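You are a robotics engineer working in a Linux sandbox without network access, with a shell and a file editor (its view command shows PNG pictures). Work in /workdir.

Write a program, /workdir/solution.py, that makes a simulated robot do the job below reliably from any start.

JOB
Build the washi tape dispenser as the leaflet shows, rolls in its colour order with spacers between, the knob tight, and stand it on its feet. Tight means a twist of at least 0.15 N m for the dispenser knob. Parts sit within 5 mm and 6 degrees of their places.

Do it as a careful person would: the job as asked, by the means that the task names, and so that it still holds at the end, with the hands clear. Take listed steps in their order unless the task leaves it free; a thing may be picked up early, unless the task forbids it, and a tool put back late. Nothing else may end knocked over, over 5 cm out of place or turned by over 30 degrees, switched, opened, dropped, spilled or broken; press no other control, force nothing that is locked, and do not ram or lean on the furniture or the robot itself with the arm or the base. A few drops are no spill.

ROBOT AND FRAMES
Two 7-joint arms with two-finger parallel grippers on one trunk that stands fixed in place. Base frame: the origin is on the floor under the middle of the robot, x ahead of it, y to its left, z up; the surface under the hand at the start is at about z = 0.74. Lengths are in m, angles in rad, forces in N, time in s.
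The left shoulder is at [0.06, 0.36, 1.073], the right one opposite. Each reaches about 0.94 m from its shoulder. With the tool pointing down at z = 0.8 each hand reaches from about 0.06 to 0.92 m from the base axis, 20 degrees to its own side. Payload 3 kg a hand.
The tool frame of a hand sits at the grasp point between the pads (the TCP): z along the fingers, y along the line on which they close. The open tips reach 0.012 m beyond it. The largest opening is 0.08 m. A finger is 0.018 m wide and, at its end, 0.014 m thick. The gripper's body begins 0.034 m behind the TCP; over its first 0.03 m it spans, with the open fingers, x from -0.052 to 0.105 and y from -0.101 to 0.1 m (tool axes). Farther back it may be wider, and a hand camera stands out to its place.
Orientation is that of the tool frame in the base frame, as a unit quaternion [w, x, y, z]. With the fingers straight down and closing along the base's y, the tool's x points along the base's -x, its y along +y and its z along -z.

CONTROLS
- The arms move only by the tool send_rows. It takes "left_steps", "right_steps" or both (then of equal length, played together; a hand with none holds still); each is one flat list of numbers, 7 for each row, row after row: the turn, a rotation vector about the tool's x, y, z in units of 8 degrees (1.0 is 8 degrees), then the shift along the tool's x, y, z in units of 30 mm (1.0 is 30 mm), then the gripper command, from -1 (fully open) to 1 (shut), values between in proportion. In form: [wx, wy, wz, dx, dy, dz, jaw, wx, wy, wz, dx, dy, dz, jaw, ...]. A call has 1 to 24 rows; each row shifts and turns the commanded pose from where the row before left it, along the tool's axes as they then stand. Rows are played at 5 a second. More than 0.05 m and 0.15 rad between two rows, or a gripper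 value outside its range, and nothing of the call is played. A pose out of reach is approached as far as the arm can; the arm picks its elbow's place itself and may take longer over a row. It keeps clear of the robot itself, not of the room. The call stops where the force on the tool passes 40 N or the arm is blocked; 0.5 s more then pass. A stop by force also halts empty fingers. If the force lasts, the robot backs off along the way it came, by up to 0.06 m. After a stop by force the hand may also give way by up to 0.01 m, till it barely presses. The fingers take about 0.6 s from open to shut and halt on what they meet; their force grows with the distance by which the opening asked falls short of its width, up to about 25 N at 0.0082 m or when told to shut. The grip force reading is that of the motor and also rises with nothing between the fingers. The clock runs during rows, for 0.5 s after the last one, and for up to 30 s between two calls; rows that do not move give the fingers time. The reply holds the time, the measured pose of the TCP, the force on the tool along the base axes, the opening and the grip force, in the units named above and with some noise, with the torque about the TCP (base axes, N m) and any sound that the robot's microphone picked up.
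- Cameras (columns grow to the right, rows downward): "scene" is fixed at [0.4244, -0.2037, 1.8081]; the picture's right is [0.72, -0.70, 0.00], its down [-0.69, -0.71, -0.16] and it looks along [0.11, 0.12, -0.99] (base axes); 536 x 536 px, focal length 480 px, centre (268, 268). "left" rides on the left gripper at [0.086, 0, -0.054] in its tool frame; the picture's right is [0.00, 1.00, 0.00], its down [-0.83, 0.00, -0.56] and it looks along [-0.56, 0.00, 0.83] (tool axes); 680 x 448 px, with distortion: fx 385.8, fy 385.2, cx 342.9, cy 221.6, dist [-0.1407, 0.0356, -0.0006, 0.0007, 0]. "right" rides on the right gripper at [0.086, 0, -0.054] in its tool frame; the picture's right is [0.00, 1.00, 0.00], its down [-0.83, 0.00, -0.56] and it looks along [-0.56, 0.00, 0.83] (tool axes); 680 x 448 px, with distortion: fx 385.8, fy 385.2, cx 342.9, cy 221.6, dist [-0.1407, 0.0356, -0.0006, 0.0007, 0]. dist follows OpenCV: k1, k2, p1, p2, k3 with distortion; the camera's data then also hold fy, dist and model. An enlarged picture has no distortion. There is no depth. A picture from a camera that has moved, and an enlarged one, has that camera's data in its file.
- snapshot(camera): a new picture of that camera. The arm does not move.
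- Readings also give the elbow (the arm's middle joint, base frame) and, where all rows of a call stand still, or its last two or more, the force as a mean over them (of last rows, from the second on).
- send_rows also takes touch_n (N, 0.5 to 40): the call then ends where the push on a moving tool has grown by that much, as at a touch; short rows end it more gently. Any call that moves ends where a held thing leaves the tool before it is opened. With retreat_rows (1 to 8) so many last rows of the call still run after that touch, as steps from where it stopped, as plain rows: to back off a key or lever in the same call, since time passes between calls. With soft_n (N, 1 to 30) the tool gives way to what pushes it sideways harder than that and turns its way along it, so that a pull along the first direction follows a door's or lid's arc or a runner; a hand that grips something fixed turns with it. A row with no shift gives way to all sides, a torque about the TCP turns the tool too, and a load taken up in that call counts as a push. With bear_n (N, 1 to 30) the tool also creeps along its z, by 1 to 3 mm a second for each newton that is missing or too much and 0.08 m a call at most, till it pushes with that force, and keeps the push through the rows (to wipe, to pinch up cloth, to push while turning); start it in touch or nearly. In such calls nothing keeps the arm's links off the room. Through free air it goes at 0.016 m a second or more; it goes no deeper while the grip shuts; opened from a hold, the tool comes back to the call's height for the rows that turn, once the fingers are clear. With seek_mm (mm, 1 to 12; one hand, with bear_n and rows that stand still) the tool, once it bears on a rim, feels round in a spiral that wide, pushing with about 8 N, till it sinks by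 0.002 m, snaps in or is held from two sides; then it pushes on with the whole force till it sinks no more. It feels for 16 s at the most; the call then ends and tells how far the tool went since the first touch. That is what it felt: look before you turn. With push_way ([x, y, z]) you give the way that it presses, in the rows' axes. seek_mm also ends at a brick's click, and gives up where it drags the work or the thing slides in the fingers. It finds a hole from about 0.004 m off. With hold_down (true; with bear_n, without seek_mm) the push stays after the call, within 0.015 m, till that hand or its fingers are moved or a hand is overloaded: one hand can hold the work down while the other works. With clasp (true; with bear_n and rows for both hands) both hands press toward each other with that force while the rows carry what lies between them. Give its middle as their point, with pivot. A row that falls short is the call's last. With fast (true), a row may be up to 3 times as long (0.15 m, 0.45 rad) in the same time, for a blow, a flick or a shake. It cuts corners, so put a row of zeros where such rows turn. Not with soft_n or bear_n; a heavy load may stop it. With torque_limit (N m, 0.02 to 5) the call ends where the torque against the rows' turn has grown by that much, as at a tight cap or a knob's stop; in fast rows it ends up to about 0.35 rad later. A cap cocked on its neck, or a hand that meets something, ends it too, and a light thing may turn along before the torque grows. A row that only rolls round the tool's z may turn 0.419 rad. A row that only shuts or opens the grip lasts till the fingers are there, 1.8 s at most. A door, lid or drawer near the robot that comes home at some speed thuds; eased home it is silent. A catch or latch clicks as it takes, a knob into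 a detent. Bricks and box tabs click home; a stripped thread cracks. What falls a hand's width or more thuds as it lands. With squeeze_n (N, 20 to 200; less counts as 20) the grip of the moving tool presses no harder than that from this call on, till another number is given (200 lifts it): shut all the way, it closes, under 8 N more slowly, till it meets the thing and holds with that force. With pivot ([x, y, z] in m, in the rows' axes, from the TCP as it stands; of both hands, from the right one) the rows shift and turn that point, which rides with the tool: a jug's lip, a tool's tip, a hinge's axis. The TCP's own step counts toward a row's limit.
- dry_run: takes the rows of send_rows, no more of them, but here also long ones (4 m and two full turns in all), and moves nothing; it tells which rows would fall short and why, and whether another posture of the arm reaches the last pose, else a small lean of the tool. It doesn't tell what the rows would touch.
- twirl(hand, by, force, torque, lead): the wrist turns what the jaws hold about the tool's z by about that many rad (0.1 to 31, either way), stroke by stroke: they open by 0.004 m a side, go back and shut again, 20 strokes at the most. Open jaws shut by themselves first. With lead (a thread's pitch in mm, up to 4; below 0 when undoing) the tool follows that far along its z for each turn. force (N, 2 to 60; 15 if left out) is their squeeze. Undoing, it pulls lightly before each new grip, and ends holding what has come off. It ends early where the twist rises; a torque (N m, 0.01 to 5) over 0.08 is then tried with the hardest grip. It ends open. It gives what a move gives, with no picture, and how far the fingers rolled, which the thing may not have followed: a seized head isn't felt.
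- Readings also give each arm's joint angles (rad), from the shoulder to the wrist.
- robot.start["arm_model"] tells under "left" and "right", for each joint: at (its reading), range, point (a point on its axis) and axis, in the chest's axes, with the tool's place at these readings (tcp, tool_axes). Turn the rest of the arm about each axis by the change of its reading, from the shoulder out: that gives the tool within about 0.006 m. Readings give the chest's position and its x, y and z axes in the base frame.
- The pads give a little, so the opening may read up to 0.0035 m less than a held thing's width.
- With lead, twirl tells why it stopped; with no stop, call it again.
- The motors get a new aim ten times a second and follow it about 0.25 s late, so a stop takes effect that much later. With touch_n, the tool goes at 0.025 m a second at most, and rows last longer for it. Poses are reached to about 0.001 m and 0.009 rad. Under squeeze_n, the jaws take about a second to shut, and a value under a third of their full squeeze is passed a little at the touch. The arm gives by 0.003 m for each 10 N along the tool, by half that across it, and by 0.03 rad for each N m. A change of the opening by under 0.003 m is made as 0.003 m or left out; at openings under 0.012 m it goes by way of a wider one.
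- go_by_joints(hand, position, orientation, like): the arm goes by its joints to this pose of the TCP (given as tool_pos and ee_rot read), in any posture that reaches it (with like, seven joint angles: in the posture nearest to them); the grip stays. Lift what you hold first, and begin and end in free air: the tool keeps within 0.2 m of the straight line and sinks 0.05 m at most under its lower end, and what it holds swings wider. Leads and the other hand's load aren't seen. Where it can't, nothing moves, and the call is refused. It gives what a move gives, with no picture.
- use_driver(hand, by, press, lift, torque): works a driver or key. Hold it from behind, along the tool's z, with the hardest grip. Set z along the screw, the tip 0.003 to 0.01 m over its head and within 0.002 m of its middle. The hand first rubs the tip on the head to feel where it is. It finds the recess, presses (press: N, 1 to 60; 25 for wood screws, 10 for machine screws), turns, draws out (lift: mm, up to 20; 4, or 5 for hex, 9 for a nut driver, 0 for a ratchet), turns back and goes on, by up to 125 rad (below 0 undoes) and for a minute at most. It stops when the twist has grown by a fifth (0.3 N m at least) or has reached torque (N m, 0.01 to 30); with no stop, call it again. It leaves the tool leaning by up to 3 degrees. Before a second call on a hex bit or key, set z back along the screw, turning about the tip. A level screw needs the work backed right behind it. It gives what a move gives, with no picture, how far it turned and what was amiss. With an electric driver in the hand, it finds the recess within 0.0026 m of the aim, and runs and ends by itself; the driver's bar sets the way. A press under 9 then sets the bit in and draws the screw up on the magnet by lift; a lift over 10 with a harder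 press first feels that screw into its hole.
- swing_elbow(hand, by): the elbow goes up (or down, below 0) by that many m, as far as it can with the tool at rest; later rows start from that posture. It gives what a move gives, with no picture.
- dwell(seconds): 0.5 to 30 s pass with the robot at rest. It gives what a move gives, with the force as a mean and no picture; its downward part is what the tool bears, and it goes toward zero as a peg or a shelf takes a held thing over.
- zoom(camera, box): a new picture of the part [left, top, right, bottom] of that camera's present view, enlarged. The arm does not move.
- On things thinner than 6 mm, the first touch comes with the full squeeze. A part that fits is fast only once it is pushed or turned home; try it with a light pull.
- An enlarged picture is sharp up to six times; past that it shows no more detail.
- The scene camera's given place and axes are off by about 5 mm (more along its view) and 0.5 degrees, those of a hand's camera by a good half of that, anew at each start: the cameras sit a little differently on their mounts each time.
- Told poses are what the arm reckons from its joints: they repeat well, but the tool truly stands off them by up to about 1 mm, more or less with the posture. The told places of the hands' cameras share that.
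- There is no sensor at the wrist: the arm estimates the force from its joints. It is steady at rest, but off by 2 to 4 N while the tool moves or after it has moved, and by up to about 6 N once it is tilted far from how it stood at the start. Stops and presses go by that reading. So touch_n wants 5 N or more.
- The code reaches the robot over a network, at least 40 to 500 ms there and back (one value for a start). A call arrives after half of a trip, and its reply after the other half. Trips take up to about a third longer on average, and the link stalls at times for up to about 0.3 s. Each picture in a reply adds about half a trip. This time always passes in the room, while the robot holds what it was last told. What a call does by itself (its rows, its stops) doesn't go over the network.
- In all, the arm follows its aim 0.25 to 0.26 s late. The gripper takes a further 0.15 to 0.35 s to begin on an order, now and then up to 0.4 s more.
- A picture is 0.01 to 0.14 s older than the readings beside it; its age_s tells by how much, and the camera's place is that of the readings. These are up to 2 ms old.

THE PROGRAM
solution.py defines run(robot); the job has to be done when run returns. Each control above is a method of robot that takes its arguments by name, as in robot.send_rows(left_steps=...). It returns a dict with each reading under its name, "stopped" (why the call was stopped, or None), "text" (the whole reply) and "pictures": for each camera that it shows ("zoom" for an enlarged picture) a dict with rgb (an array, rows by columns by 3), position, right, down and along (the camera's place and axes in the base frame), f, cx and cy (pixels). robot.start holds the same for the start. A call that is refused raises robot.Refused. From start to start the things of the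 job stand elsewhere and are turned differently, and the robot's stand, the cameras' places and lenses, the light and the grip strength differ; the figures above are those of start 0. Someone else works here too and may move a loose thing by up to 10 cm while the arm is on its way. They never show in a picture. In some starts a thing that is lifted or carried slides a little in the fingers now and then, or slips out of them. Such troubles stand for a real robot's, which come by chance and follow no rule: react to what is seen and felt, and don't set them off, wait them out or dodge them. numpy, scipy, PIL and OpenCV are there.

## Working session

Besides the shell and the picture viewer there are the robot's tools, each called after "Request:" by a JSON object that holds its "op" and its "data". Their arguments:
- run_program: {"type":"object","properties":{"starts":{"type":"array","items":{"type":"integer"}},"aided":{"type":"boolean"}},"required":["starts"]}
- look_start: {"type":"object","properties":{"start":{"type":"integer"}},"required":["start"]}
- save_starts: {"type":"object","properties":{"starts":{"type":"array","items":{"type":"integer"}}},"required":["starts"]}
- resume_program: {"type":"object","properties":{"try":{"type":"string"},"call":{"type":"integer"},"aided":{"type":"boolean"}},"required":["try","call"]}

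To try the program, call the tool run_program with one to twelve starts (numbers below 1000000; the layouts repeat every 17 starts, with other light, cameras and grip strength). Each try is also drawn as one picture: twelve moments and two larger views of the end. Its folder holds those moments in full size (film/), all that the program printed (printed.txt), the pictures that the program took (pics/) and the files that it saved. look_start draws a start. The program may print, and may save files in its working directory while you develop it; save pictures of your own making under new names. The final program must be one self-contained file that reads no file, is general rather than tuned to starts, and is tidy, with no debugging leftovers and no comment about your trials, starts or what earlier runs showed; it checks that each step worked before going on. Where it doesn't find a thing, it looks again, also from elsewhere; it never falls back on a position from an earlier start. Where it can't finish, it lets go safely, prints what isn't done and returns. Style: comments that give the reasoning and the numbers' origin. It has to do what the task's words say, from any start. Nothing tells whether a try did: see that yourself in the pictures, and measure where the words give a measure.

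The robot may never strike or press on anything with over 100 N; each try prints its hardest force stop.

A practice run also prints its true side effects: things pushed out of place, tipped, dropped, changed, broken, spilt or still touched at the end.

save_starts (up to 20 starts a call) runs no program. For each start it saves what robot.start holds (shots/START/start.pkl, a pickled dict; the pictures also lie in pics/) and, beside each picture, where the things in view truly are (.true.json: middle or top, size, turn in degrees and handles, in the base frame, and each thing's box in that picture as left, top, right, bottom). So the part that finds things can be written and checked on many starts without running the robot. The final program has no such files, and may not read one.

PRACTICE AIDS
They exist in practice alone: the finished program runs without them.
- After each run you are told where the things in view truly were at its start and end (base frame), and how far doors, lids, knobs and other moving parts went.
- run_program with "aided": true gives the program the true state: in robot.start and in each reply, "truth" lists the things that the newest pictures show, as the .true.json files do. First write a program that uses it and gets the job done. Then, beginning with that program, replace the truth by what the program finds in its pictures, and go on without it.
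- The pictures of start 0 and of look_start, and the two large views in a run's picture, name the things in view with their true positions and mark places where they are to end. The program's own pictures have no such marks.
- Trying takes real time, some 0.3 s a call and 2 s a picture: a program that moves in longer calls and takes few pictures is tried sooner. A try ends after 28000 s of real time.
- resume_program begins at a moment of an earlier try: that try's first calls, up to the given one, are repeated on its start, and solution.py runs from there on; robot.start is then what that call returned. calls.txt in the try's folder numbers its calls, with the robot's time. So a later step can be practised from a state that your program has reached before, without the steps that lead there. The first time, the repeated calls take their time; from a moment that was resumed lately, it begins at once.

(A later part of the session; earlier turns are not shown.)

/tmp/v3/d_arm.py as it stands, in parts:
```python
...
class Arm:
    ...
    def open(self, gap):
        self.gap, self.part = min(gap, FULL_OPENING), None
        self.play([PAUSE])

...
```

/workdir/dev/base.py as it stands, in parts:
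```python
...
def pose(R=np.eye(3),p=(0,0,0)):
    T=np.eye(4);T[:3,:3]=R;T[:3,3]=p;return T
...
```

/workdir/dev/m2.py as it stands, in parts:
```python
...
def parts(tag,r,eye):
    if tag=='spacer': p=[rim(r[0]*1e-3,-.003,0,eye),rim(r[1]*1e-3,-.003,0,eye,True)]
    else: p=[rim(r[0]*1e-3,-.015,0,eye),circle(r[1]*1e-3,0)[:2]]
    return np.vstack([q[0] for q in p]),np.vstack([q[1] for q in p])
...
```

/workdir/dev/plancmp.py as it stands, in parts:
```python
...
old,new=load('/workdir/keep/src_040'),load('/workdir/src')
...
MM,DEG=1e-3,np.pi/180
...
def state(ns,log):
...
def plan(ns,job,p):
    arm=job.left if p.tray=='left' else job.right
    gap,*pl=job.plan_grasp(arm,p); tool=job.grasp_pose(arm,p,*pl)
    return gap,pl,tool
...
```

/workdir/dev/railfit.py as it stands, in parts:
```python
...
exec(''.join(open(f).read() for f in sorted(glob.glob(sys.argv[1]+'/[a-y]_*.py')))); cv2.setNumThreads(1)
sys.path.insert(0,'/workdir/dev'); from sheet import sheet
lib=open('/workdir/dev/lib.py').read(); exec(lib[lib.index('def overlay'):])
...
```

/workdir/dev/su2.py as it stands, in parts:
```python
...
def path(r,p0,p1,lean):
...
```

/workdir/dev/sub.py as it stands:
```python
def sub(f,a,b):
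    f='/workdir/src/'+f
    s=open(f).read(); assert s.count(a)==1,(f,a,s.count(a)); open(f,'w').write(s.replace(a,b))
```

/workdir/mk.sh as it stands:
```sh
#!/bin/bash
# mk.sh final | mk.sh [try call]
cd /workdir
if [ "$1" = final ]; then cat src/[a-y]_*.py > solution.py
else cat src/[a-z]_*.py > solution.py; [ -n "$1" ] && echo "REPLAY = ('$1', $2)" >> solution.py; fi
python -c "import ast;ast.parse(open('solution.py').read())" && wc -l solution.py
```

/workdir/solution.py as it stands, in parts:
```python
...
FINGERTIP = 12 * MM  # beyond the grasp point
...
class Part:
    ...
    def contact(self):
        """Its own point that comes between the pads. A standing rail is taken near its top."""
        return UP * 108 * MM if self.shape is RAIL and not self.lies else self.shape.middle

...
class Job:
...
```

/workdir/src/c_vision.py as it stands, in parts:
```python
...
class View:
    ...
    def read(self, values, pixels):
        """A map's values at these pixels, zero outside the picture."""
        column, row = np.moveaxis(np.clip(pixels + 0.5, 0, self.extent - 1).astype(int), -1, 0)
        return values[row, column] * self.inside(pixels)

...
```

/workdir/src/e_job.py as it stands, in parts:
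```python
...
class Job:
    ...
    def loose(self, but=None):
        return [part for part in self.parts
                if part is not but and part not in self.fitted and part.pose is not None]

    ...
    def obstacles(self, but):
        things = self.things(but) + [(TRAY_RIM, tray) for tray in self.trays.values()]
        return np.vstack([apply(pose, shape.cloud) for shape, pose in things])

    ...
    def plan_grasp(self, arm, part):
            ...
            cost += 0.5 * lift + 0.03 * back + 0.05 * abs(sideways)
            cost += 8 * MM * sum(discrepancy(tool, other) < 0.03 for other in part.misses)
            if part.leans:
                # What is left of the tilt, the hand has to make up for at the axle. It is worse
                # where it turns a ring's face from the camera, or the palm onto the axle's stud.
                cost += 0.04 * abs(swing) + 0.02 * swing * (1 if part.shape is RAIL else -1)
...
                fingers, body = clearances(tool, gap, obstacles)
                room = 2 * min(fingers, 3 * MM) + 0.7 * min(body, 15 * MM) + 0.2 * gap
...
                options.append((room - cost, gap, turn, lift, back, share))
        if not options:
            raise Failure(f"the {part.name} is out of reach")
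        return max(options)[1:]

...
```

```bash
cd /workdir && cat > /tmp/ed.py <<'E'
import sys; sys.path.insert(0,'/workdir/dev')
from sub import sub
sub('e_job.py','''                room = 2 * min(fingers, 3 * MM) + 0.7 * min(body, 15 * MM) + 0.2 * gap
''','''                fingers = min(fingers, (gap - part.width) / 2)
                room = 2 * min(fingers, 3 * MM) + 0.7 * min(body, 15 * MM) + 0.2 * gap
''')
E
python /tmp/ed.py
cat > dev/planrand.py <<'E'
exec(open('/workdir/dev/plancmp.py').read().split("if __name__")[0])
rnd=np.random.default_rng(1)
logs=sorted(glob.glob('/workdir/runs/031_*/log.txt'))
res=[]
for f in logs:
  log=open(f).read().split('\n')
  for trial in range(14):
    jobs=[state(ns,log) for ns in (old,new)]
    i=int(rnd.choice([0,2,2,2,4,13]))
    for job in jobs: job.fitted=job.parts[:i]
    job=jobs[0]; p=job.parts[i]
    for _ in range(500):
        a=rnd.uniform(0,2*np.pi); q=p.pose[:3,3]+rnd.uniform(.03,.1)*np.array([np.cos(a),np.sin(a),0])
        r=0.022 if i<13 else 0.015
        loc=old['apply'](old['inverse'](job.trays['left']),q)
        if abs(loc[:2]).max()>0.124-r: continue
        if all(np.hypot(*(o.pose[:3,3]-q)[:2])>r+(.022 if o.is_ring else .019)+.002 for o in job.loose(p)): break
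    else: continue
    out=[]
    for ns,job in zip((old,new),jobs):
        p=job.parts[i]; p.pose=ns['upright'](q); gap,pl,tool=plan(ns,job,p)
        out.append((round((gap-p.width)*1e3),round(np.degrees(pl[0])),round(pl[1]*1e3,1),*np.round(np.array(new['clearances'](tool,gap,job.obstacles(p)))*1e3,1).tolist()))
    res.append(out)
    if out[0]!=out[1]: print(p.name,*out,flush=True)
R=np.array(res); print(len(R))
for k in (0,1): print('pen',(R[:,k,3]<=0).mean(),'<1',(R[:,k,3]<.99).mean(),'body<2',(R[:,k,4]<2).mean(),'lift',(R[:,k,2]>0).mean())
E
(OMP_NUM_THREADS=1 timeout 500 python dev/plancmp.py > /tmp/pc.txt &) ; OMP_NUM_THREADS=1 timeout 560 python dev/planrand.py; cat /tmp/pc.txt
```

```text
pink roll (16, 0, 0.0, 3.7, -22.8) (16, 40, 0.0, 5.2, -6.8)
orange roll (16, 0, 0.0, -5.5, 33.5) (16, 0, np.float64(6.5), 1.0, 40.0)
yellow roll (16, 10, 0.0, 4.7, -21.7) (16, 70, 0.0, 6.1, -4.3)
pink roll (16, -60, 0.0, 8.1, -37.4) (16, 80, 0.0, 8.0, -5.5)
orange roll (16, 0, 0.0, -5.5, 33.5) (16, 0, np.float64(6.5), 1.0, 40.0)
pink roll (16, 10, 0.0, 4.3, -22.2) (8, 60, 0.0, 3.0, 1.6)
pink roll (8, 30, 0.0, 0.9, 2.6) (5, 30, 0.0, 2.4, 2.6)
pink roll (16, -10, 0.0, 3.4, -8.5) (8, 20, 0.0, 3.0, 1.1)
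orange roll (16, -60, 0.0, 0.2, 31.2) (5, -60, 0.0, 1.7, 31.2)
168
pen 0.023809523809523808 <1 0.05952380952380952 body<2 0.03571428571428571 lift 0.0
pen 0.011904761904761904 <1 0.03571428571428571 body<2 0.03571428571428571 lift 0.011904761904761904
```

```bash
cd /workdir && cat /tmp/pc.txt; pgrep -f plancmp; awk 'length>100' src/[a-y]*.py; ./mk.sh && cat >> solution.py <<'E'

# ---- dev experiment: the high grip and the narrow opening on some parts
_plan = Job.plan_grasp
def _forced(s, arm, part):
    r = list(_plan(s, arm, part))
    if part.name in ("pink roll", "yellow roll", "blue roll", "purple roll", "knob") and not part.misses:
        r[2] = 9 * MM + FINGERTIP - part.contact[2] - part.above
    if part.name in ("green roll", "blue roll", "spacer 2", "spacer 4") and not part.misses:
        r[0] = part.width + 5 * MM
    return r
Job.plan_grasp = _forced
E
```

```text
2008 solution.py
```

Request:
{"op": "run_program", "data": {"starts": [151,155], "aided": true}}

```text
start 151: the program ran to its end; ended at 657 s after 349 calls; force stops 0; side effects: none; picture: runs/043_start151/film.png
truly, at the start (base frame, m): dispenser axle middle [0.735, 0.135, 0.808], turned 148.0 degrees; pink washi roll middle [0.767, 0.371, 0.751], turned -92.0 degrees; spacer disc middle [0.714, -0.087, 0.753], turned -93.0 degrees; orange washi roll middle [0.691, 0.454, 0.751], turned -92.0 degrees; spacer disc middle [0.71, -0.167, 0.753], turned -93.0 degrees; yellow washi roll middle [0.764, 0.291, 0.751], turned -92.0 degrees; spacer disc middle [0.706, -0.247, 0.753], turned -93.0 degrees; green washi roll middle [0.684, 0.294, 0.751], turned -92.0 degrees; spacer disc middle [0.794, -0.091, 0.753], turned -93.0 degrees; blue washi roll middle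 [0.771, 0.451, 0.751], turned -92.0 degrees; spacer disc middle [0.79, -0.171, 0.753], turned -93.0 degrees; purple washi roll middle [0.687, 0.374, 0.751], turned -92.0 degrees; tape rail middle [0.851, 0.418, 0.809], turned -92.0 degrees; dispenser side middle [0.872, -0.17, 0.756], turned 177.0 degrees; dispenser knob middle [0.848, 0.323, 0.753], turned -92.0 degrees; grey tape tray middle [0.769, 0.371, 0.757], turned -92.0 degrees
truly, at the end (base frame, m): dispenser axle middle [0.718, 0.105, 0.768], turned -102.0 degrees; pink washi roll middle [0.766, 0.127, 0.769], turned 129.0 degrees; spacer disc middle [0.759, 0.121, 0.769], turned -51.0 degrees; orange washi roll middle [0.752, 0.116, 0.769], turned 129.0 degrees; spacer disc middle [0.731, 0.099, 0.769], turned -51.0 degrees; yellow washi roll middle [0.738, 0.105, 0.769], turned -52.0 degrees; spacer disc middle [0.703, 0.076, 0.769], turned -51.0 degrees; green washi roll middle [0.724, 0.093, 0.769], turned 129.0 degrees; spacer disc middle [0.745, 0.11, 0.769], turned -52.0 degrees; blue washi roll middle [0.71, 0.082, 0.769], turned -52.0 degrees; spacer disc middle [0.717, 0.088, 0.769], turned -51.0 degrees; purple washi roll middle [0.696, 0.071, 0.769], turned 129.0 degrees; tape rail middle [0.702, 0.133, 0.762], turned -54.0 degrees; dispenser side middle [0.676, 0.072, 0.768], turned 140.0 degrees; dispenser knob middle [0.674, 0.053, 0.77], turned 129.0 degrees; grey tape tray middle [0.769, 0.371, 0.757], turned -92.0 degrees
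[0 t=0] wall 05:33:02
[349 t=657] end wall 06:09:11

start 155: the program ran to its end; ended at 667 s after 360 calls; force stops 0; side effects: none; picture: runs/043_start155/film.png
truly, at the start (base frame, m): dispenser axle middle [0.572, -0.013, 0.808], turned 11.0 degrees; pink washi roll middle [0.606, 0.262, 0.751], turned -85.0 degrees; spacer disc middle [0.536, -0.197, 0.753], turned -88.0 degrees; orange washi roll middle [0.52, 0.335, 0.751], turned -85.0 degrees; spacer disc middle [0.539, -0.277, 0.753], turned -88.0 degrees; yellow washi roll middle [0.613, 0.182, 0.751], turned -85.0 degrees; spacer disc middle [0.542, -0.357, 0.753], turned -88.0 degrees; green washi roll middle [0.534, 0.176, 0.751], turned -85.0 degrees; spacer disc middle [0.616, -0.195, 0.753], turned -88.0 degrees; blue washi roll middle [0.6, 0.342, 0.751], turned -85.0 degrees; spacer disc middle [0.619, -0.275, 0.753], turned -88.0 degrees; purple washi roll middle [0.527, 0.255, 0.751], turned -85.0 degrees; tape rail middle [0.684, 0.319, 0.809], turned -85.0 degrees; dispenser side middle [0.701, -0.267, 0.756], turned -178.0 degrees; dispenser knob middle [0.692, 0.224, 0.753], turned -85.0 degrees; grey tape tray middle [0.608, 0.262, 0.757], turned -85.0 degrees
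truly, at the end (base frame, m): dispenser axle middle [0.598, 0.003, 0.769], turned -143.0 degrees; pink washi roll middle [0.649, 0.017, 0.769], turned 119.0 degrees; spacer disc middle [0.641, 0.013, 0.77], turned -61.0 degrees; orange washi roll middle [0.633, 0.008, 0.769], turned -63.0 degrees; spacer disc middle [0.609, -0.005, 0.77], turned -61.0 degrees; yellow washi roll middle [0.617, 0.0, 0.77], turned -64.0 degrees; spacer disc middle [0.578, -0.022, 0.77], turned -61.0 degrees; green washi roll middle [0.601, -0.009, 0.77], turned -65.0 degrees; spacer disc middle [0.625, 0.004, 0.77], turned -62.0 degrees; blue washi roll middle [0.586, -0.018, 0.77], turned -63.0 degrees; spacer disc middle [0.593, -0.013, 0.77], turned -61.0 degrees; purple washi roll middle [0.57, -0.026, 0.771], turned 124.0 degrees; tape rail middle [0.587, 0.033, 0.762], turned -66.0 degrees; dispenser side middle [0.551, -0.022, 0.769], turned 139.0 degrees; dispenser knob middle [0.546, -0.039, 0.772], turned 120.0 degrees; grey tape tray middle [0.608, 0.262, 0.757], turned -85.0 degrees
[0 t=0] wall 05:33:01
[50 t=93] Trying again to fit the pink roll: the fingers did not get hold of the part.
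[360 t=666] end wall 06:10:02
```

```bash
cd /workdir; cp keep/final_040.py solution.py; grep -n "plan_grasp\|close\|Trying\|  ! \|spot" runs/043_start155/log.txt | cut -c1-230 | head -50; echo; grep -n "plan_grasp\|\] close \|Trying\|spot\|measure_held" runs/043_start151/log.txt | cut -c1-230 | head -70
```

```text
8:[39 t=72 w=105] close right True 0.0281 F 0.4
11:[45 t=85 w=124] plan_grasp pink roll [605.5 262.2 744. ] yaw 0.0 tilt 0.0 left gap 0.0594 turn 10 (0, 0, 0) clear [ 8.5    18.9763]
13:[50 t=93 w=134] close left False 0.0 F -0.1
14:Trying again to fit the pink roll: the fingers did not get hold of the part.
15:[52 t=97 w=139] plan_grasp pink roll [605.5 262.1 744. ] yaw 0.0 tilt 0.0 left gap 0.0594 turn 30 (0, 0, 0) clear [ 8.5    29.5339]
17:[54 t=99 w=144] spot pink roll [647.2 245.6 744. ] yaw -0.0 tilt 0.0 true pink washi roll d=[-0.8 -0.4  0.5] yaw -89.0 tilt 0
19:[54 t=99 w=145] plan_grasp pink roll [647.2 245.6 744. ] yaw -0.0 tilt 0.0 left gap 0.0594 turn 40 (0, 0, 0) clear [2.6055 8.4783]
20:[56 t=105 w=152] spot pink roll [647.1 245.8 744. ] yaw -0.0 tilt 0.0 true pink washi roll d=[-0.9 -0.2  0.5] yaw -89.0 tilt 0
21:[59 t=111 w=158] close left True 0.0425 F 1.5
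30:[67 t=125 w=183] plan_grasp spacer 1 [ 534.8 -196.2  752. ] yaw 0.0 tilt 0.0 right gap 0.0575 turn -60 (0, 0, 0) clear [ 3.922 37.5  ]
32:[72 t=132 w=192] close right True 0.0491 F -0.4
41:[81 t=150 w=229] plan_grasp orange roll [519.3 335.3 744. ] yaw 0.0 tilt 0.0 left gap 0.0594 turn -40 (0, 0, 0) clear [ 2.3058 33.5   ]
43:[86 t=158 w=241] close left True 0.0429 F 1.6
52:[94 t=173 w=273] plan_grasp spacer 2 [ 614.8 -193.4  752. ] yaw 0.0 tilt 0.0 right gap 0.0655 turn 40 (0, 0, 0) clear [ 3.7 31.7]
54:[99 t=181 w=286] close right True 0.0484 F -0.5
63:[107 t=197 w=323] plan_grasp yellow roll [612.6 182.3 744. ] yaw 0.0 tilt 0.0 left gap 0.0594 turn -20 (0, 0, 0) clear [ 4.9928 30.2   ]
65:[112 t=204 w=336] close left True 0.0425 F 1.4
74:[120 t=218 w=366] plan_grasp spacer 3 [ 537.8 -276.3  752. ] yaw 0.0 tilt 0.0 right gap 0.0655 turn 0 (0, 0, 0) clear [ 6.6193 37.5   ]
76:[125 t=225 w=377] close right True 0.0484 F -0.6
85:[133 t=242 w=417] plan_grasp green roll [532.9 175.4 744. ] yaw 0.0 tilt 0.0 left gap 0.0594 turn -10 (0, 0, 0) clear [ 2.6517 33.5   ]
87:[138 t=250 w=429] close left True 0.0425 F 1.7
96:[146 t=264 w=462] plan_grasp spacer 4 [ 617.7 -273.5  752. ] yaw 0.0 tilt 0.0 right gap 0.0655 turn 0 (0, 0, 0) clear [11.8226 31.7   ]
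98:[151 t=271 w=474] close right True 0.0488 F -0.1
107:[159 t=288 w=512] plan_grasp blue roll [599.1 342.  744. ] yaw 0.0 tilt 0.0 left gap 0.0594 turn -40 (0, 0, 0) clear [ 5.4213 18.7588]
109:[164 t=295 w=522] close left True 0.0425 F 0.8
118:[172 t=310 w=554] plan_grasp spacer 5 [ 540.6 -356.3  752. ] yaw 0.0 tilt 0.0 right gap 0.0655 turn -40 (0, 0, 0) clear [ 2.6359 40.5   ]
120:[177 t=317 w=566] close right True 0.0491 F 0.9
129:[187 t=337 w=612] plan_grasp purple roll [526.  255.4 744. ] yaw 0.0 tilt 0.0 left gap 0.0594 turn 0 (0, 0, 0) clear [15.811 40.5  ]
131:[192 t=344 w=623] close left True 0.0421 F 0.6
140:[199 t=355 w=652] plan_grasp rail [683.  319.1 748. ] yaw 0.0 tilt 0.0 left gap 0.0290 turn 0 (0, 0, 0) clear [ 69. 115.]
142:[204 t=364 w=666] close left True 0.0125 F 0.9
149:      fit close_up q=0.99 c=1.00 moved [ 0.5 -0.3 -0. ]
150:[210 t=375 w=699] close_up [604.6  -6.1 740. ] yaw -8.5 tilt 0.0
157:[224 t=392 w=733] plan_grasp side [ 701.9 -278.4  752. ] yaw -87.8 tilt 0.0 right gap 0.0720 turn 0 (0, 0, 0) clear [ 1.5 47.5]
159:[229 t=401 w=747] close right True 0.0554 F 0.1
164:      fit close_up q=0.84 c=0.97 moved [ 0.4  0.3 -0.1]
165:[232 t=405 w=762] close_up [603.8  -4.9 739.9] yaw -8.2 tilt 0.0
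166:      fit close_up q=0.97 c=0.77 moved [-0.1  0.2 -0. ]
167:[233 t=405 w=764] close_up [558.6  -6.6 741. ] yaw -8.2 tilt 0.0
174:[247 t=425 w=801] plan_grasp knob [691.3 224.1 744. ] yaw 0.0 tilt 0.0 left gap 0.0460 turn 0 (0, 0, 0) clear [17.4285 18.    ]
176:[252 t=433 w=813] close left True 0.0289 F 0.4
181:      fit close_up q=0.92 c=1.00 moved [0.5 0.1 0. ]
182:[255 t=437 w=829] close_up [604.5  -6.3 740. ] yaw -8.8 tilt 0.0
191:[268 t=458 w=886] close left True 0.0293 F 0.1
194:[276 t=476 w=1013] close left True 0.0293 F 1.3
197:[284 t=495 w=1135] close left True 0.0289 F -0.7
200:[292 t=514 w=1259] close left True 0.0293 F 0.0
203:[300 t=533 w=1385] close left True 0.0293 F 2.7
206:[308 t=551 w=1512] close left True 0.0289 F -0.1
209:[316 t=570 w=1639] close left True 0.0289 F 0.5

8:[38 t=71 w=102] close left True 0.0282 F 0.1
11:[43 t=81 w=118] plan_grasp pink roll [767.5 370.6 744. ] yaw 0.0 tilt 0.0 left gap 0.0594 turn 0 (0, 0, 0) clear [ 8.5    24.6053]
13:[48 t=90 w=129] close left True 0.0426 F 0.5
14:      fit measure_held q=0.99 c=0.89 moved [ 0.8 -0.6 -0.1]
15:[50 t=94 w=137] measure_held [-1.1 -0.2  2.8] axis [-0.4 -0. ] true pink washi roll d=[ 0.8 -0.3 -0.7] yaw -119.0 tilt 0
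22:[56 t=105 w=153] plan_grasp spacer 1 [714.4 -86.8 752. ] yaw 0.0 tilt 0.0 right gap 0.0575 turn 20 (0, 0, 0) clear [ 4.2085 28.6391]
24:[61 t=113 w=163] close right True 0.0489 F 0.0
25:      fit measure_held q=0.81 c=0.93 moved [-0.   0.5  0.4]
26:[63 t=116 w=171] measure_held [-0.4  0.1  0.1] axis [-0.7 -0.3] true spacer disc d=[ 0.5  0.1 -0.4] yaw -55.0 tilt 0
33:[69 t=128 w=190] plan_grasp orange roll [691.2 453.8 744. ] yaw 0.0 tilt 0.0 left gap 0.0594 turn 30 (0, 0, 0) clear [ 3.126 33.5  ]
35:[74 t=135 w=201] close left True 0.0429 F -2.2
36:      fit measure_held q=0.99 c=0.93 moved [ 0.7 -0.5 -0.3]
37:[76 t=140 w=212] measure_held [-1.  -0.2 -0.1] axis [-0.4 -0.1] true orange washi roll d=[ 0.8 -1.1 -0.9] yaw -156.0 tilt 0
44:[82 t=151 w=232] plan_grasp spacer 2 [794.3 -90.7 752. ] yaw 0.0 tilt 0.0 right gap 0.0655 turn 30 (0, 0, 0) clear [ 3.7    30.0325]
46:[87 t=159 w=244] close right True 0.0486 F -1.6
47:      fit measure_held q=0.81 c=0.93 moved [0.1 0.6 0. ]
48:[89 t=162 w=254] measure_held [-0.6 -0.  -0. ] axis [-0.3 -0.2] true spacer disc d=[ 0.5  0.4 -0.3] yaw -63.0 tilt 0
55:[95 t=174 w=278] plan_grasp yellow roll [764.4 290.6 744. ] yaw 0.0 tilt 0.0 left gap 0.0594 turn -40 (0, 0, 0) clear [ 5.549 30.2  ]
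57:[100 t=182 w=292] close left True 0.0426 F -0.8
58:      fit measure_held q=0.93 c=0.90 moved [ 0.6 -0.5 -0.2]
59:[102 t=186 w=302] measure_held [-0.4 -0.2  6.9] axis [-0.1 -0.5] true yellow washi roll d=[ 0.5 -1.2 -0.3] yaw -72.0 tilt 0
66:[108 t=198 w=323] plan_grasp spacer 3 [ 710.4 -166.7  752. ] yaw 0.0 tilt 0.0 right gap 0.0655 turn 0 (0, 0, 0) clear [ 6.7957 37.5   ]
68:[113 t=205 w=335] close right True 0.0489 F -0.5
69:      fit measure_held q=0.86 c=0.93 moved [ 0.1  0.5 -0. ]
70:[115 t=209 w=347] measure_held [-1.4 -0.  -0.2] axis [-0.4  0.1] true spacer disc d=[ 0.2 -0.1 -0.2] yaw -29.0 tilt 0
77:[121 t=220 w=370] plan_grasp green roll [684.6 293.8 744. ] yaw 0.0 tilt 0.0 left gap 0.0594 turn -40 (0, 0, 0) clear [ 4.5967 33.5   ]
79:[123 t=224 w=378] spot green roll [721.8 311.9 744. ] yaw -0.0 tilt 0.0 true green washi roll d=[-2.2 -1.1  0.5] yaw -94.0 tilt 0
81:[123 t=224 w=378] plan_grasp green roll [721.8 311.9 744. ] yaw -0.0 tilt 0.0 left gap 0.0594 turn 0 (0, 0, 0) clear [ 6.4303 33.5   ]
82:[125 t=230 w=390] spot green roll [760.9 330.3 744. ] yaw -0.0 tilt 0.0 true green washi roll d=[ 0.9 -0.7  0.5] yaw -95.0 tilt 0
84:[125 t=230 w=390] plan_grasp green roll [760.9 330.3 744. ] yaw -0.0 tilt 0.0 left gap 0.0594 turn 0 (0, 0, 0) clear [23.4373 23.563 ]
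85:[127 t=235 w=400] spot green roll [760.3 330.6 744. ] yaw -0.0 tilt 0.0 true green washi roll d=[ 0.3 -0.4  0.5] yaw -95.0 tilt 0
86:[130 t=241 w=407] close left True 0.0429 F -1.0
87:      fit measure_held q=0.99 c=0.93 moved [ 1.  -0.7 -0.1]
88:[132 t=245 w=418] measure_held [-1.2 -0.2  0.5] axis [-0.3 -0.1] true green washi roll d=[ 0.7 -1.  -0.2] yaw -118.0 tilt 0
95:[138 t=256 w=441] plan_grasp spacer 4 [ 790.3 -170.7  752. ] yaw 0.0 tilt 0.0 right gap 0.0655 turn 0 (0, 0, 0) clear [11.5402 31.7   ]
97:[143 t=263 w=452] close right True 0.0489 F 0.1
98:      fit measure_held q=0.90 c=0.93 moved [0.1 0.5 0.2]
99:[145 t=267 w=464] measure_held [-0.4 -0.  -1. ] axis [-0.7 -0.3] true spacer disc d=[0.7 0.4 0.6] yaw -27.0 tilt 0
106:[151 t=278 w=485] plan_grasp blue roll [771.1 450.4 744. ] yaw 0.0 tilt 0.0 left gap 0.0594 turn -50 (0, 0, 0) clear [ 3.0032 20.4477]
108:[156 t=286 w=497] close left True 0.0423 F -1.3
109:      fit measure_held q=0.99 c=0.95 moved [ 0.4 -0.4 -0.2]
110:[158 t=290 w=507] measure_held [-0.8 -0.2  7.6] axis [-0.3  0. ] true blue washi roll d=[ 0.6 -0.8 -0.9] yaw -75.0 tilt 0
117:[164 t=301 w=532] plan_grasp spacer 5 [ 706.6 -246.6  752. ] yaw 0.0 tilt 0.0 right gap 0.0575 turn 20 (0, 0, 0) clear [ 3.6674 40.5   ]
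119:[169 t=309 w=543] close right True 0.0483 F -0.6
120:      fit measure_held q=0.87 c=0.93 moved [0.1 0.4 0.2]
121:[171 t=313 w=556] measure_held [-0.5 -0.1 -0.2] axis [-0.5 -0.3] true spacer disc d=[0.7 0.8 0.4] yaw -43.0 tilt 0
128:[177 t=324 w=582] plan_grasp purple roll [687.9 373.8 744. ] yaw 0.0 tilt 0.0 left gap 0.0594 turn 0 (0, 0, 0) clear [27.5256 40.5   ]
130:[182 t=331 w=593] close left True 0.0426 F 0.2
131:      fit measure_held q=0.98 c=0.89 moved [ 0.6 -0.5 -0.2]
132:[184 t=335 w=602] measure_held [-0.5 -0.2  6.7] axis [-0.4  0. ] true purple washi roll d=[ 1.  -0.5 -0.1] yaw -119.0 tilt 0
139:[189 t=342 w=617] plan_grasp rail [851.4 417.1 748. ] yaw 0.0 tilt 0.0 left gap 0.0290 turn 0 (0, 0, 0) clear [ 68.8099 114.6563]
141:[194 t=352 w=631] close left True 0.0126 F -1.2
142:      fit measure_held q=0.91 c=1.00 moved [ 0.7  0.1 -0.3]
143:[196 t=356 w=643] measure_held [-1.2 -0.2  0.2] axis [-1.1 -0.2] true tape rail d=[ 0.7 -0.9 -0.8] yaw -88.0 tilt 0
146:      fit measure_held q=0.84 c=0.77 moved [-0.3 -0.   0.2]
147:[199 t=364 w=662] measure_held [-0.8 -0.1 -0. ] axis [-0.9 -0.2] true tape rail d=[ 0.6 -0.4 -0. ] yaw -88.0 tilt 0
150:      fit measure_held q=0.85 c=0.74 moved [0. 0. 0.]
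151:[202 t=365 w=669] measure_held [-0.7 -0.1 -0. ] axis [-0.9 -0.2] true tape rail d=[ 0.3 -0.6  0.3] yaw -88.0 tilt 0
156:[214 t=384 w=702] close right True 0.0417 F -0.1
157:[216 t=388 w=711] plan_grasp side [ 838.8 -191.   752. ] yaw -92.8 tilt 0.0 right gap 0.0720 turn 0 (0, 0, 0) clear [ 4.3301 40.5347]
159:[222 t=400 w=728] close right True 0.0555 F -0.2
160:      fit measure_held q=0.89 c=1.00 moved [ 1.  -0.  -0.3]
161:[224 t=405 w=739] measure_held [-0.9 -0.  -1.5] axis [1.2 3.4] true dispenser side d=[ 3.   0.8 -0.2] yaw -91.0 tilt 0
168:      fit measure_held q=0.92 c=1.00 moved [ 0.1  0.  -0. ]
169:[228 t=409 w=752] measure_held [-1.  -0.  -1.4] axis [1.3 3.3] true dispenser side d=[ 3.3  0.7 -0.2] yaw -91.0 tilt 0
174:[237 t=423 w=780] plan_grasp knob [847.8 322.2 744. ] yaw 0.0 tilt 0.0 left gap 0.0460 turn 0 (0, 0, 0) clear [18.0319 17.3148]
176:[242 t=430 w=792] close left True 0.0294 F -1.2
177:      fit measure_held q=0.91 c=1.00 moved [ 0.  -0.1  0.1]
178:[244 t=434 w=803] measure_held [ 0.1 -0.1  5.9] axis [-1.1  0.4] true dispenser knob d=[-0.7 -0.7  0.2] yaw -115.0 tilt 0
183:      fit measure_held q=0.91 c=1.00 moved [0.  0.1 0.1]
```

```bash
cd /workdir && diff keep/src_040/e_job.py src/e_job.py; sed -n 1,60p src/a_geometry.py; python -m pyflakes --version 2>/dev/null; ./mk.sh final; grep -n -i "trial\|start [0-9]\|debug\|run [0-9]\|open(\"" solution.py
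```

```text
70c70,72
<     return np.linalg.norm(np.maximum(np.maximum(low - points, points - high), 0), axis=1).min()
---
>     """The least distance from the points to a box; below zero, how deep one lies inside it."""
>     beyond = np.maximum(low - points, points - high)
>     return (np.linalg.norm(np.maximum(beyond, 0), axis=1) + np.minimum(beyond.max(1), 0)).min()
458c460,465
<         lifts = (0, 4 * MM) if part.leans or part.shape not in (SPACER, SIDE) else (0,)
---
>         if part.leans or part.shape is RAIL:
>             lifts = (0, 4 * MM)
>         elif part.shape in (SPACER, SIDE):
>             lifts = (0,)
>         else:  # 9 mm over a tray's floor, the fingertips clear its rim
>             lifts = (0, 9 * MM + FINGERTIP - part.contact[2] - part.above)
471c478
<             for gap in part.width + np.array([16, 8]) * MM if arm.can_take(tool) else ():
---
>             for gap in part.width + np.array([16, 8, 5]) * MM if arm.can_take(tool) else ():
472a480
>                 fingers = min(fingers, (gap - part.width) / 2)
474c482
<                 room -= 0.03 * (fingers == 0) + 0.06 * (body < 2 * MM)
---
>                 room -= 0.03 * (fingers <= 0) + 0.06 * (body < 2 * MM)
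"""Builds the washi tape dispenser axle up, tightens its knob and stands it on its feet.

Every part is found by fitting its known outline to the pictures of the hand cameras. Before a
part goes on, both the part in the fingers and its seat are measured with the same camera, so
that slides in the grip, moved things and most of the arm's own error drop out.
"""
import contextlib
import copy
import functools
import itertools

import cv2
import numpy as np
from scipy.optimize import least_squares
from scipy.spatial.transform import Rotation

MM = 0.001
DEG = np.pi / 180
UP = np.array([0.0, 0.0, 1.0])
TABLE = 0.74  # given with the job


class Failure(Exception):
    """A step cannot be completed."""


class Retry(Exception):
    """One attempt at a step has come to nothing; things have to be looked at anew."""


# ---------------------------------------------------------------------------------- geometry

def frame(position=(0, 0, 0), rotation=np.eye(3)):
    pose = np.eye(4)
    pose[:3, :3], pose[:3, 3] = rotation, position
    return pose


def rotation_by(vector):
    return Rotation.from_rotvec(np.asarray(vector, float)).as_matrix()


def rotation_vector(rotation):
    return Rotation.from_matrix(rotation).as_rotvec()


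def inverse(pose):
    return frame(-pose[:3, :3].T @ pose[:3, 3], pose[:3, :3].T)


def apply(pose, points):
    return np.asarray(points) @ pose[:3, :3].T + pose[:3, 3]


def nudge(six):
    """The pose for a shift (first three numbers) and a rotation vector (last three)."""
    return frame(six[:3], rotation_by(six[3:]))


def offset(start, goal):
1915 solution.py
514:        trial = turned(pose, basis[:3, 3], basis[:3, :3] @ turn)
516:        scores = view.scores(shape, trial, shifts, step) - 0.002 * np.linalg.norm(turn)
518:            best, best_score = frame(shifts[scores.argmax()]) @ trial, scores.max()
```

View /workdir/runs/043_start155/film.png

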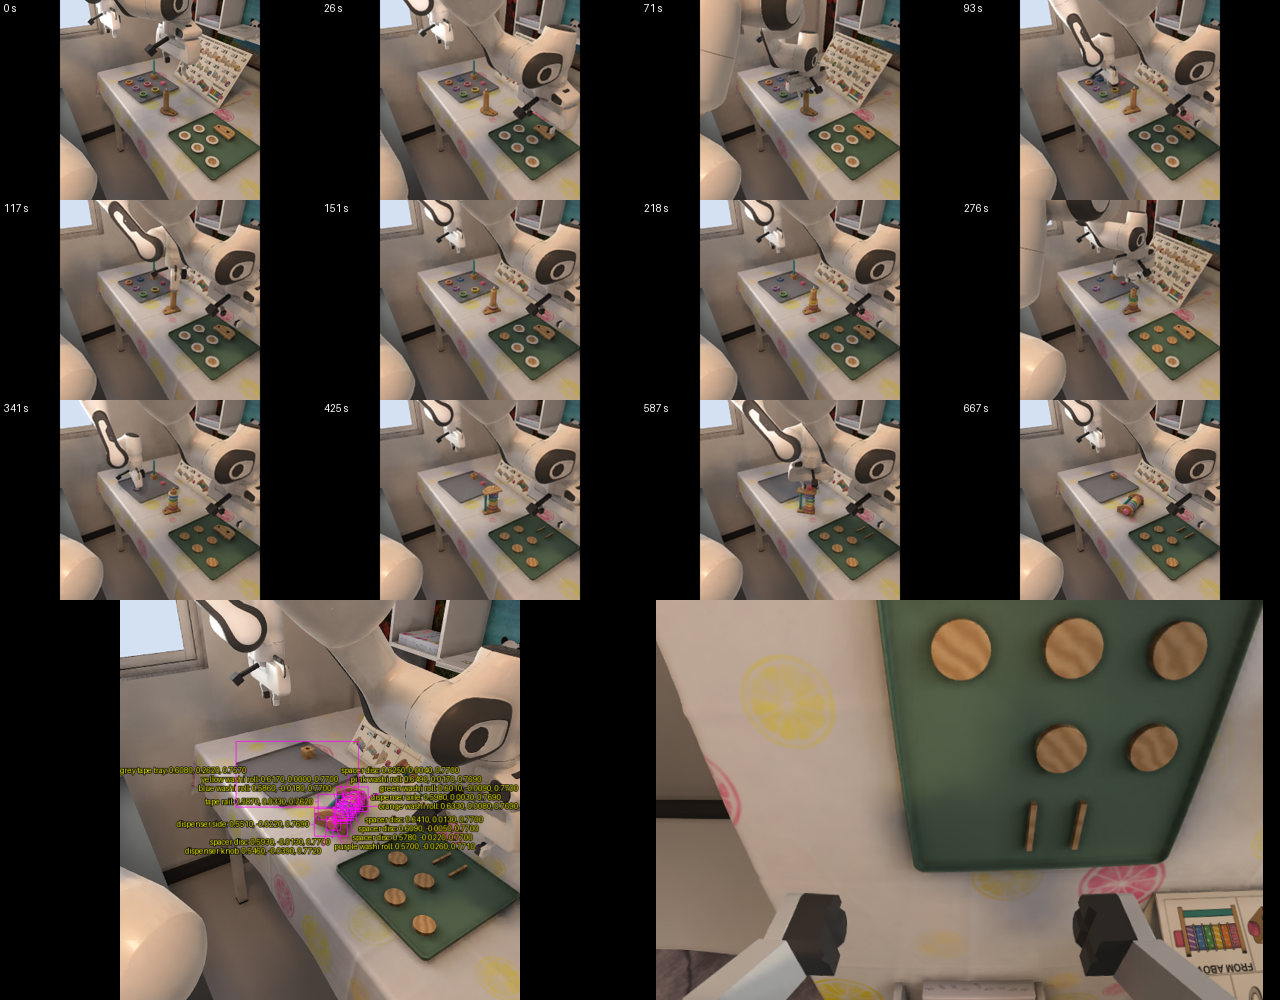

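```bash
cd /workdir && sed -i 's/\btrial\b/variant/g' src/c_vision.py && grep -n "variant" src/c_vision.py; awk 'length>100' src/[a-y]*.py; ./mk.sh final && cp solution.py keep/final_044.py && rm -rf keep/src_044 && cp -r src keep/src_044 && diff keep/final_040.py solution.py | grep -c '^[<>]'
```

```text
180:        variant = turned(pose, basis[:3, 3], basis[:3, :3] @ turn)
182:        scores = view.scores(shape, variant, shifts, step) - 0.002 * np.linalg.norm(turn)
184:            best, best_score = frame(shifts[scores.argmax()]) @ variant, scores.max()
1915 solution.py
22
```

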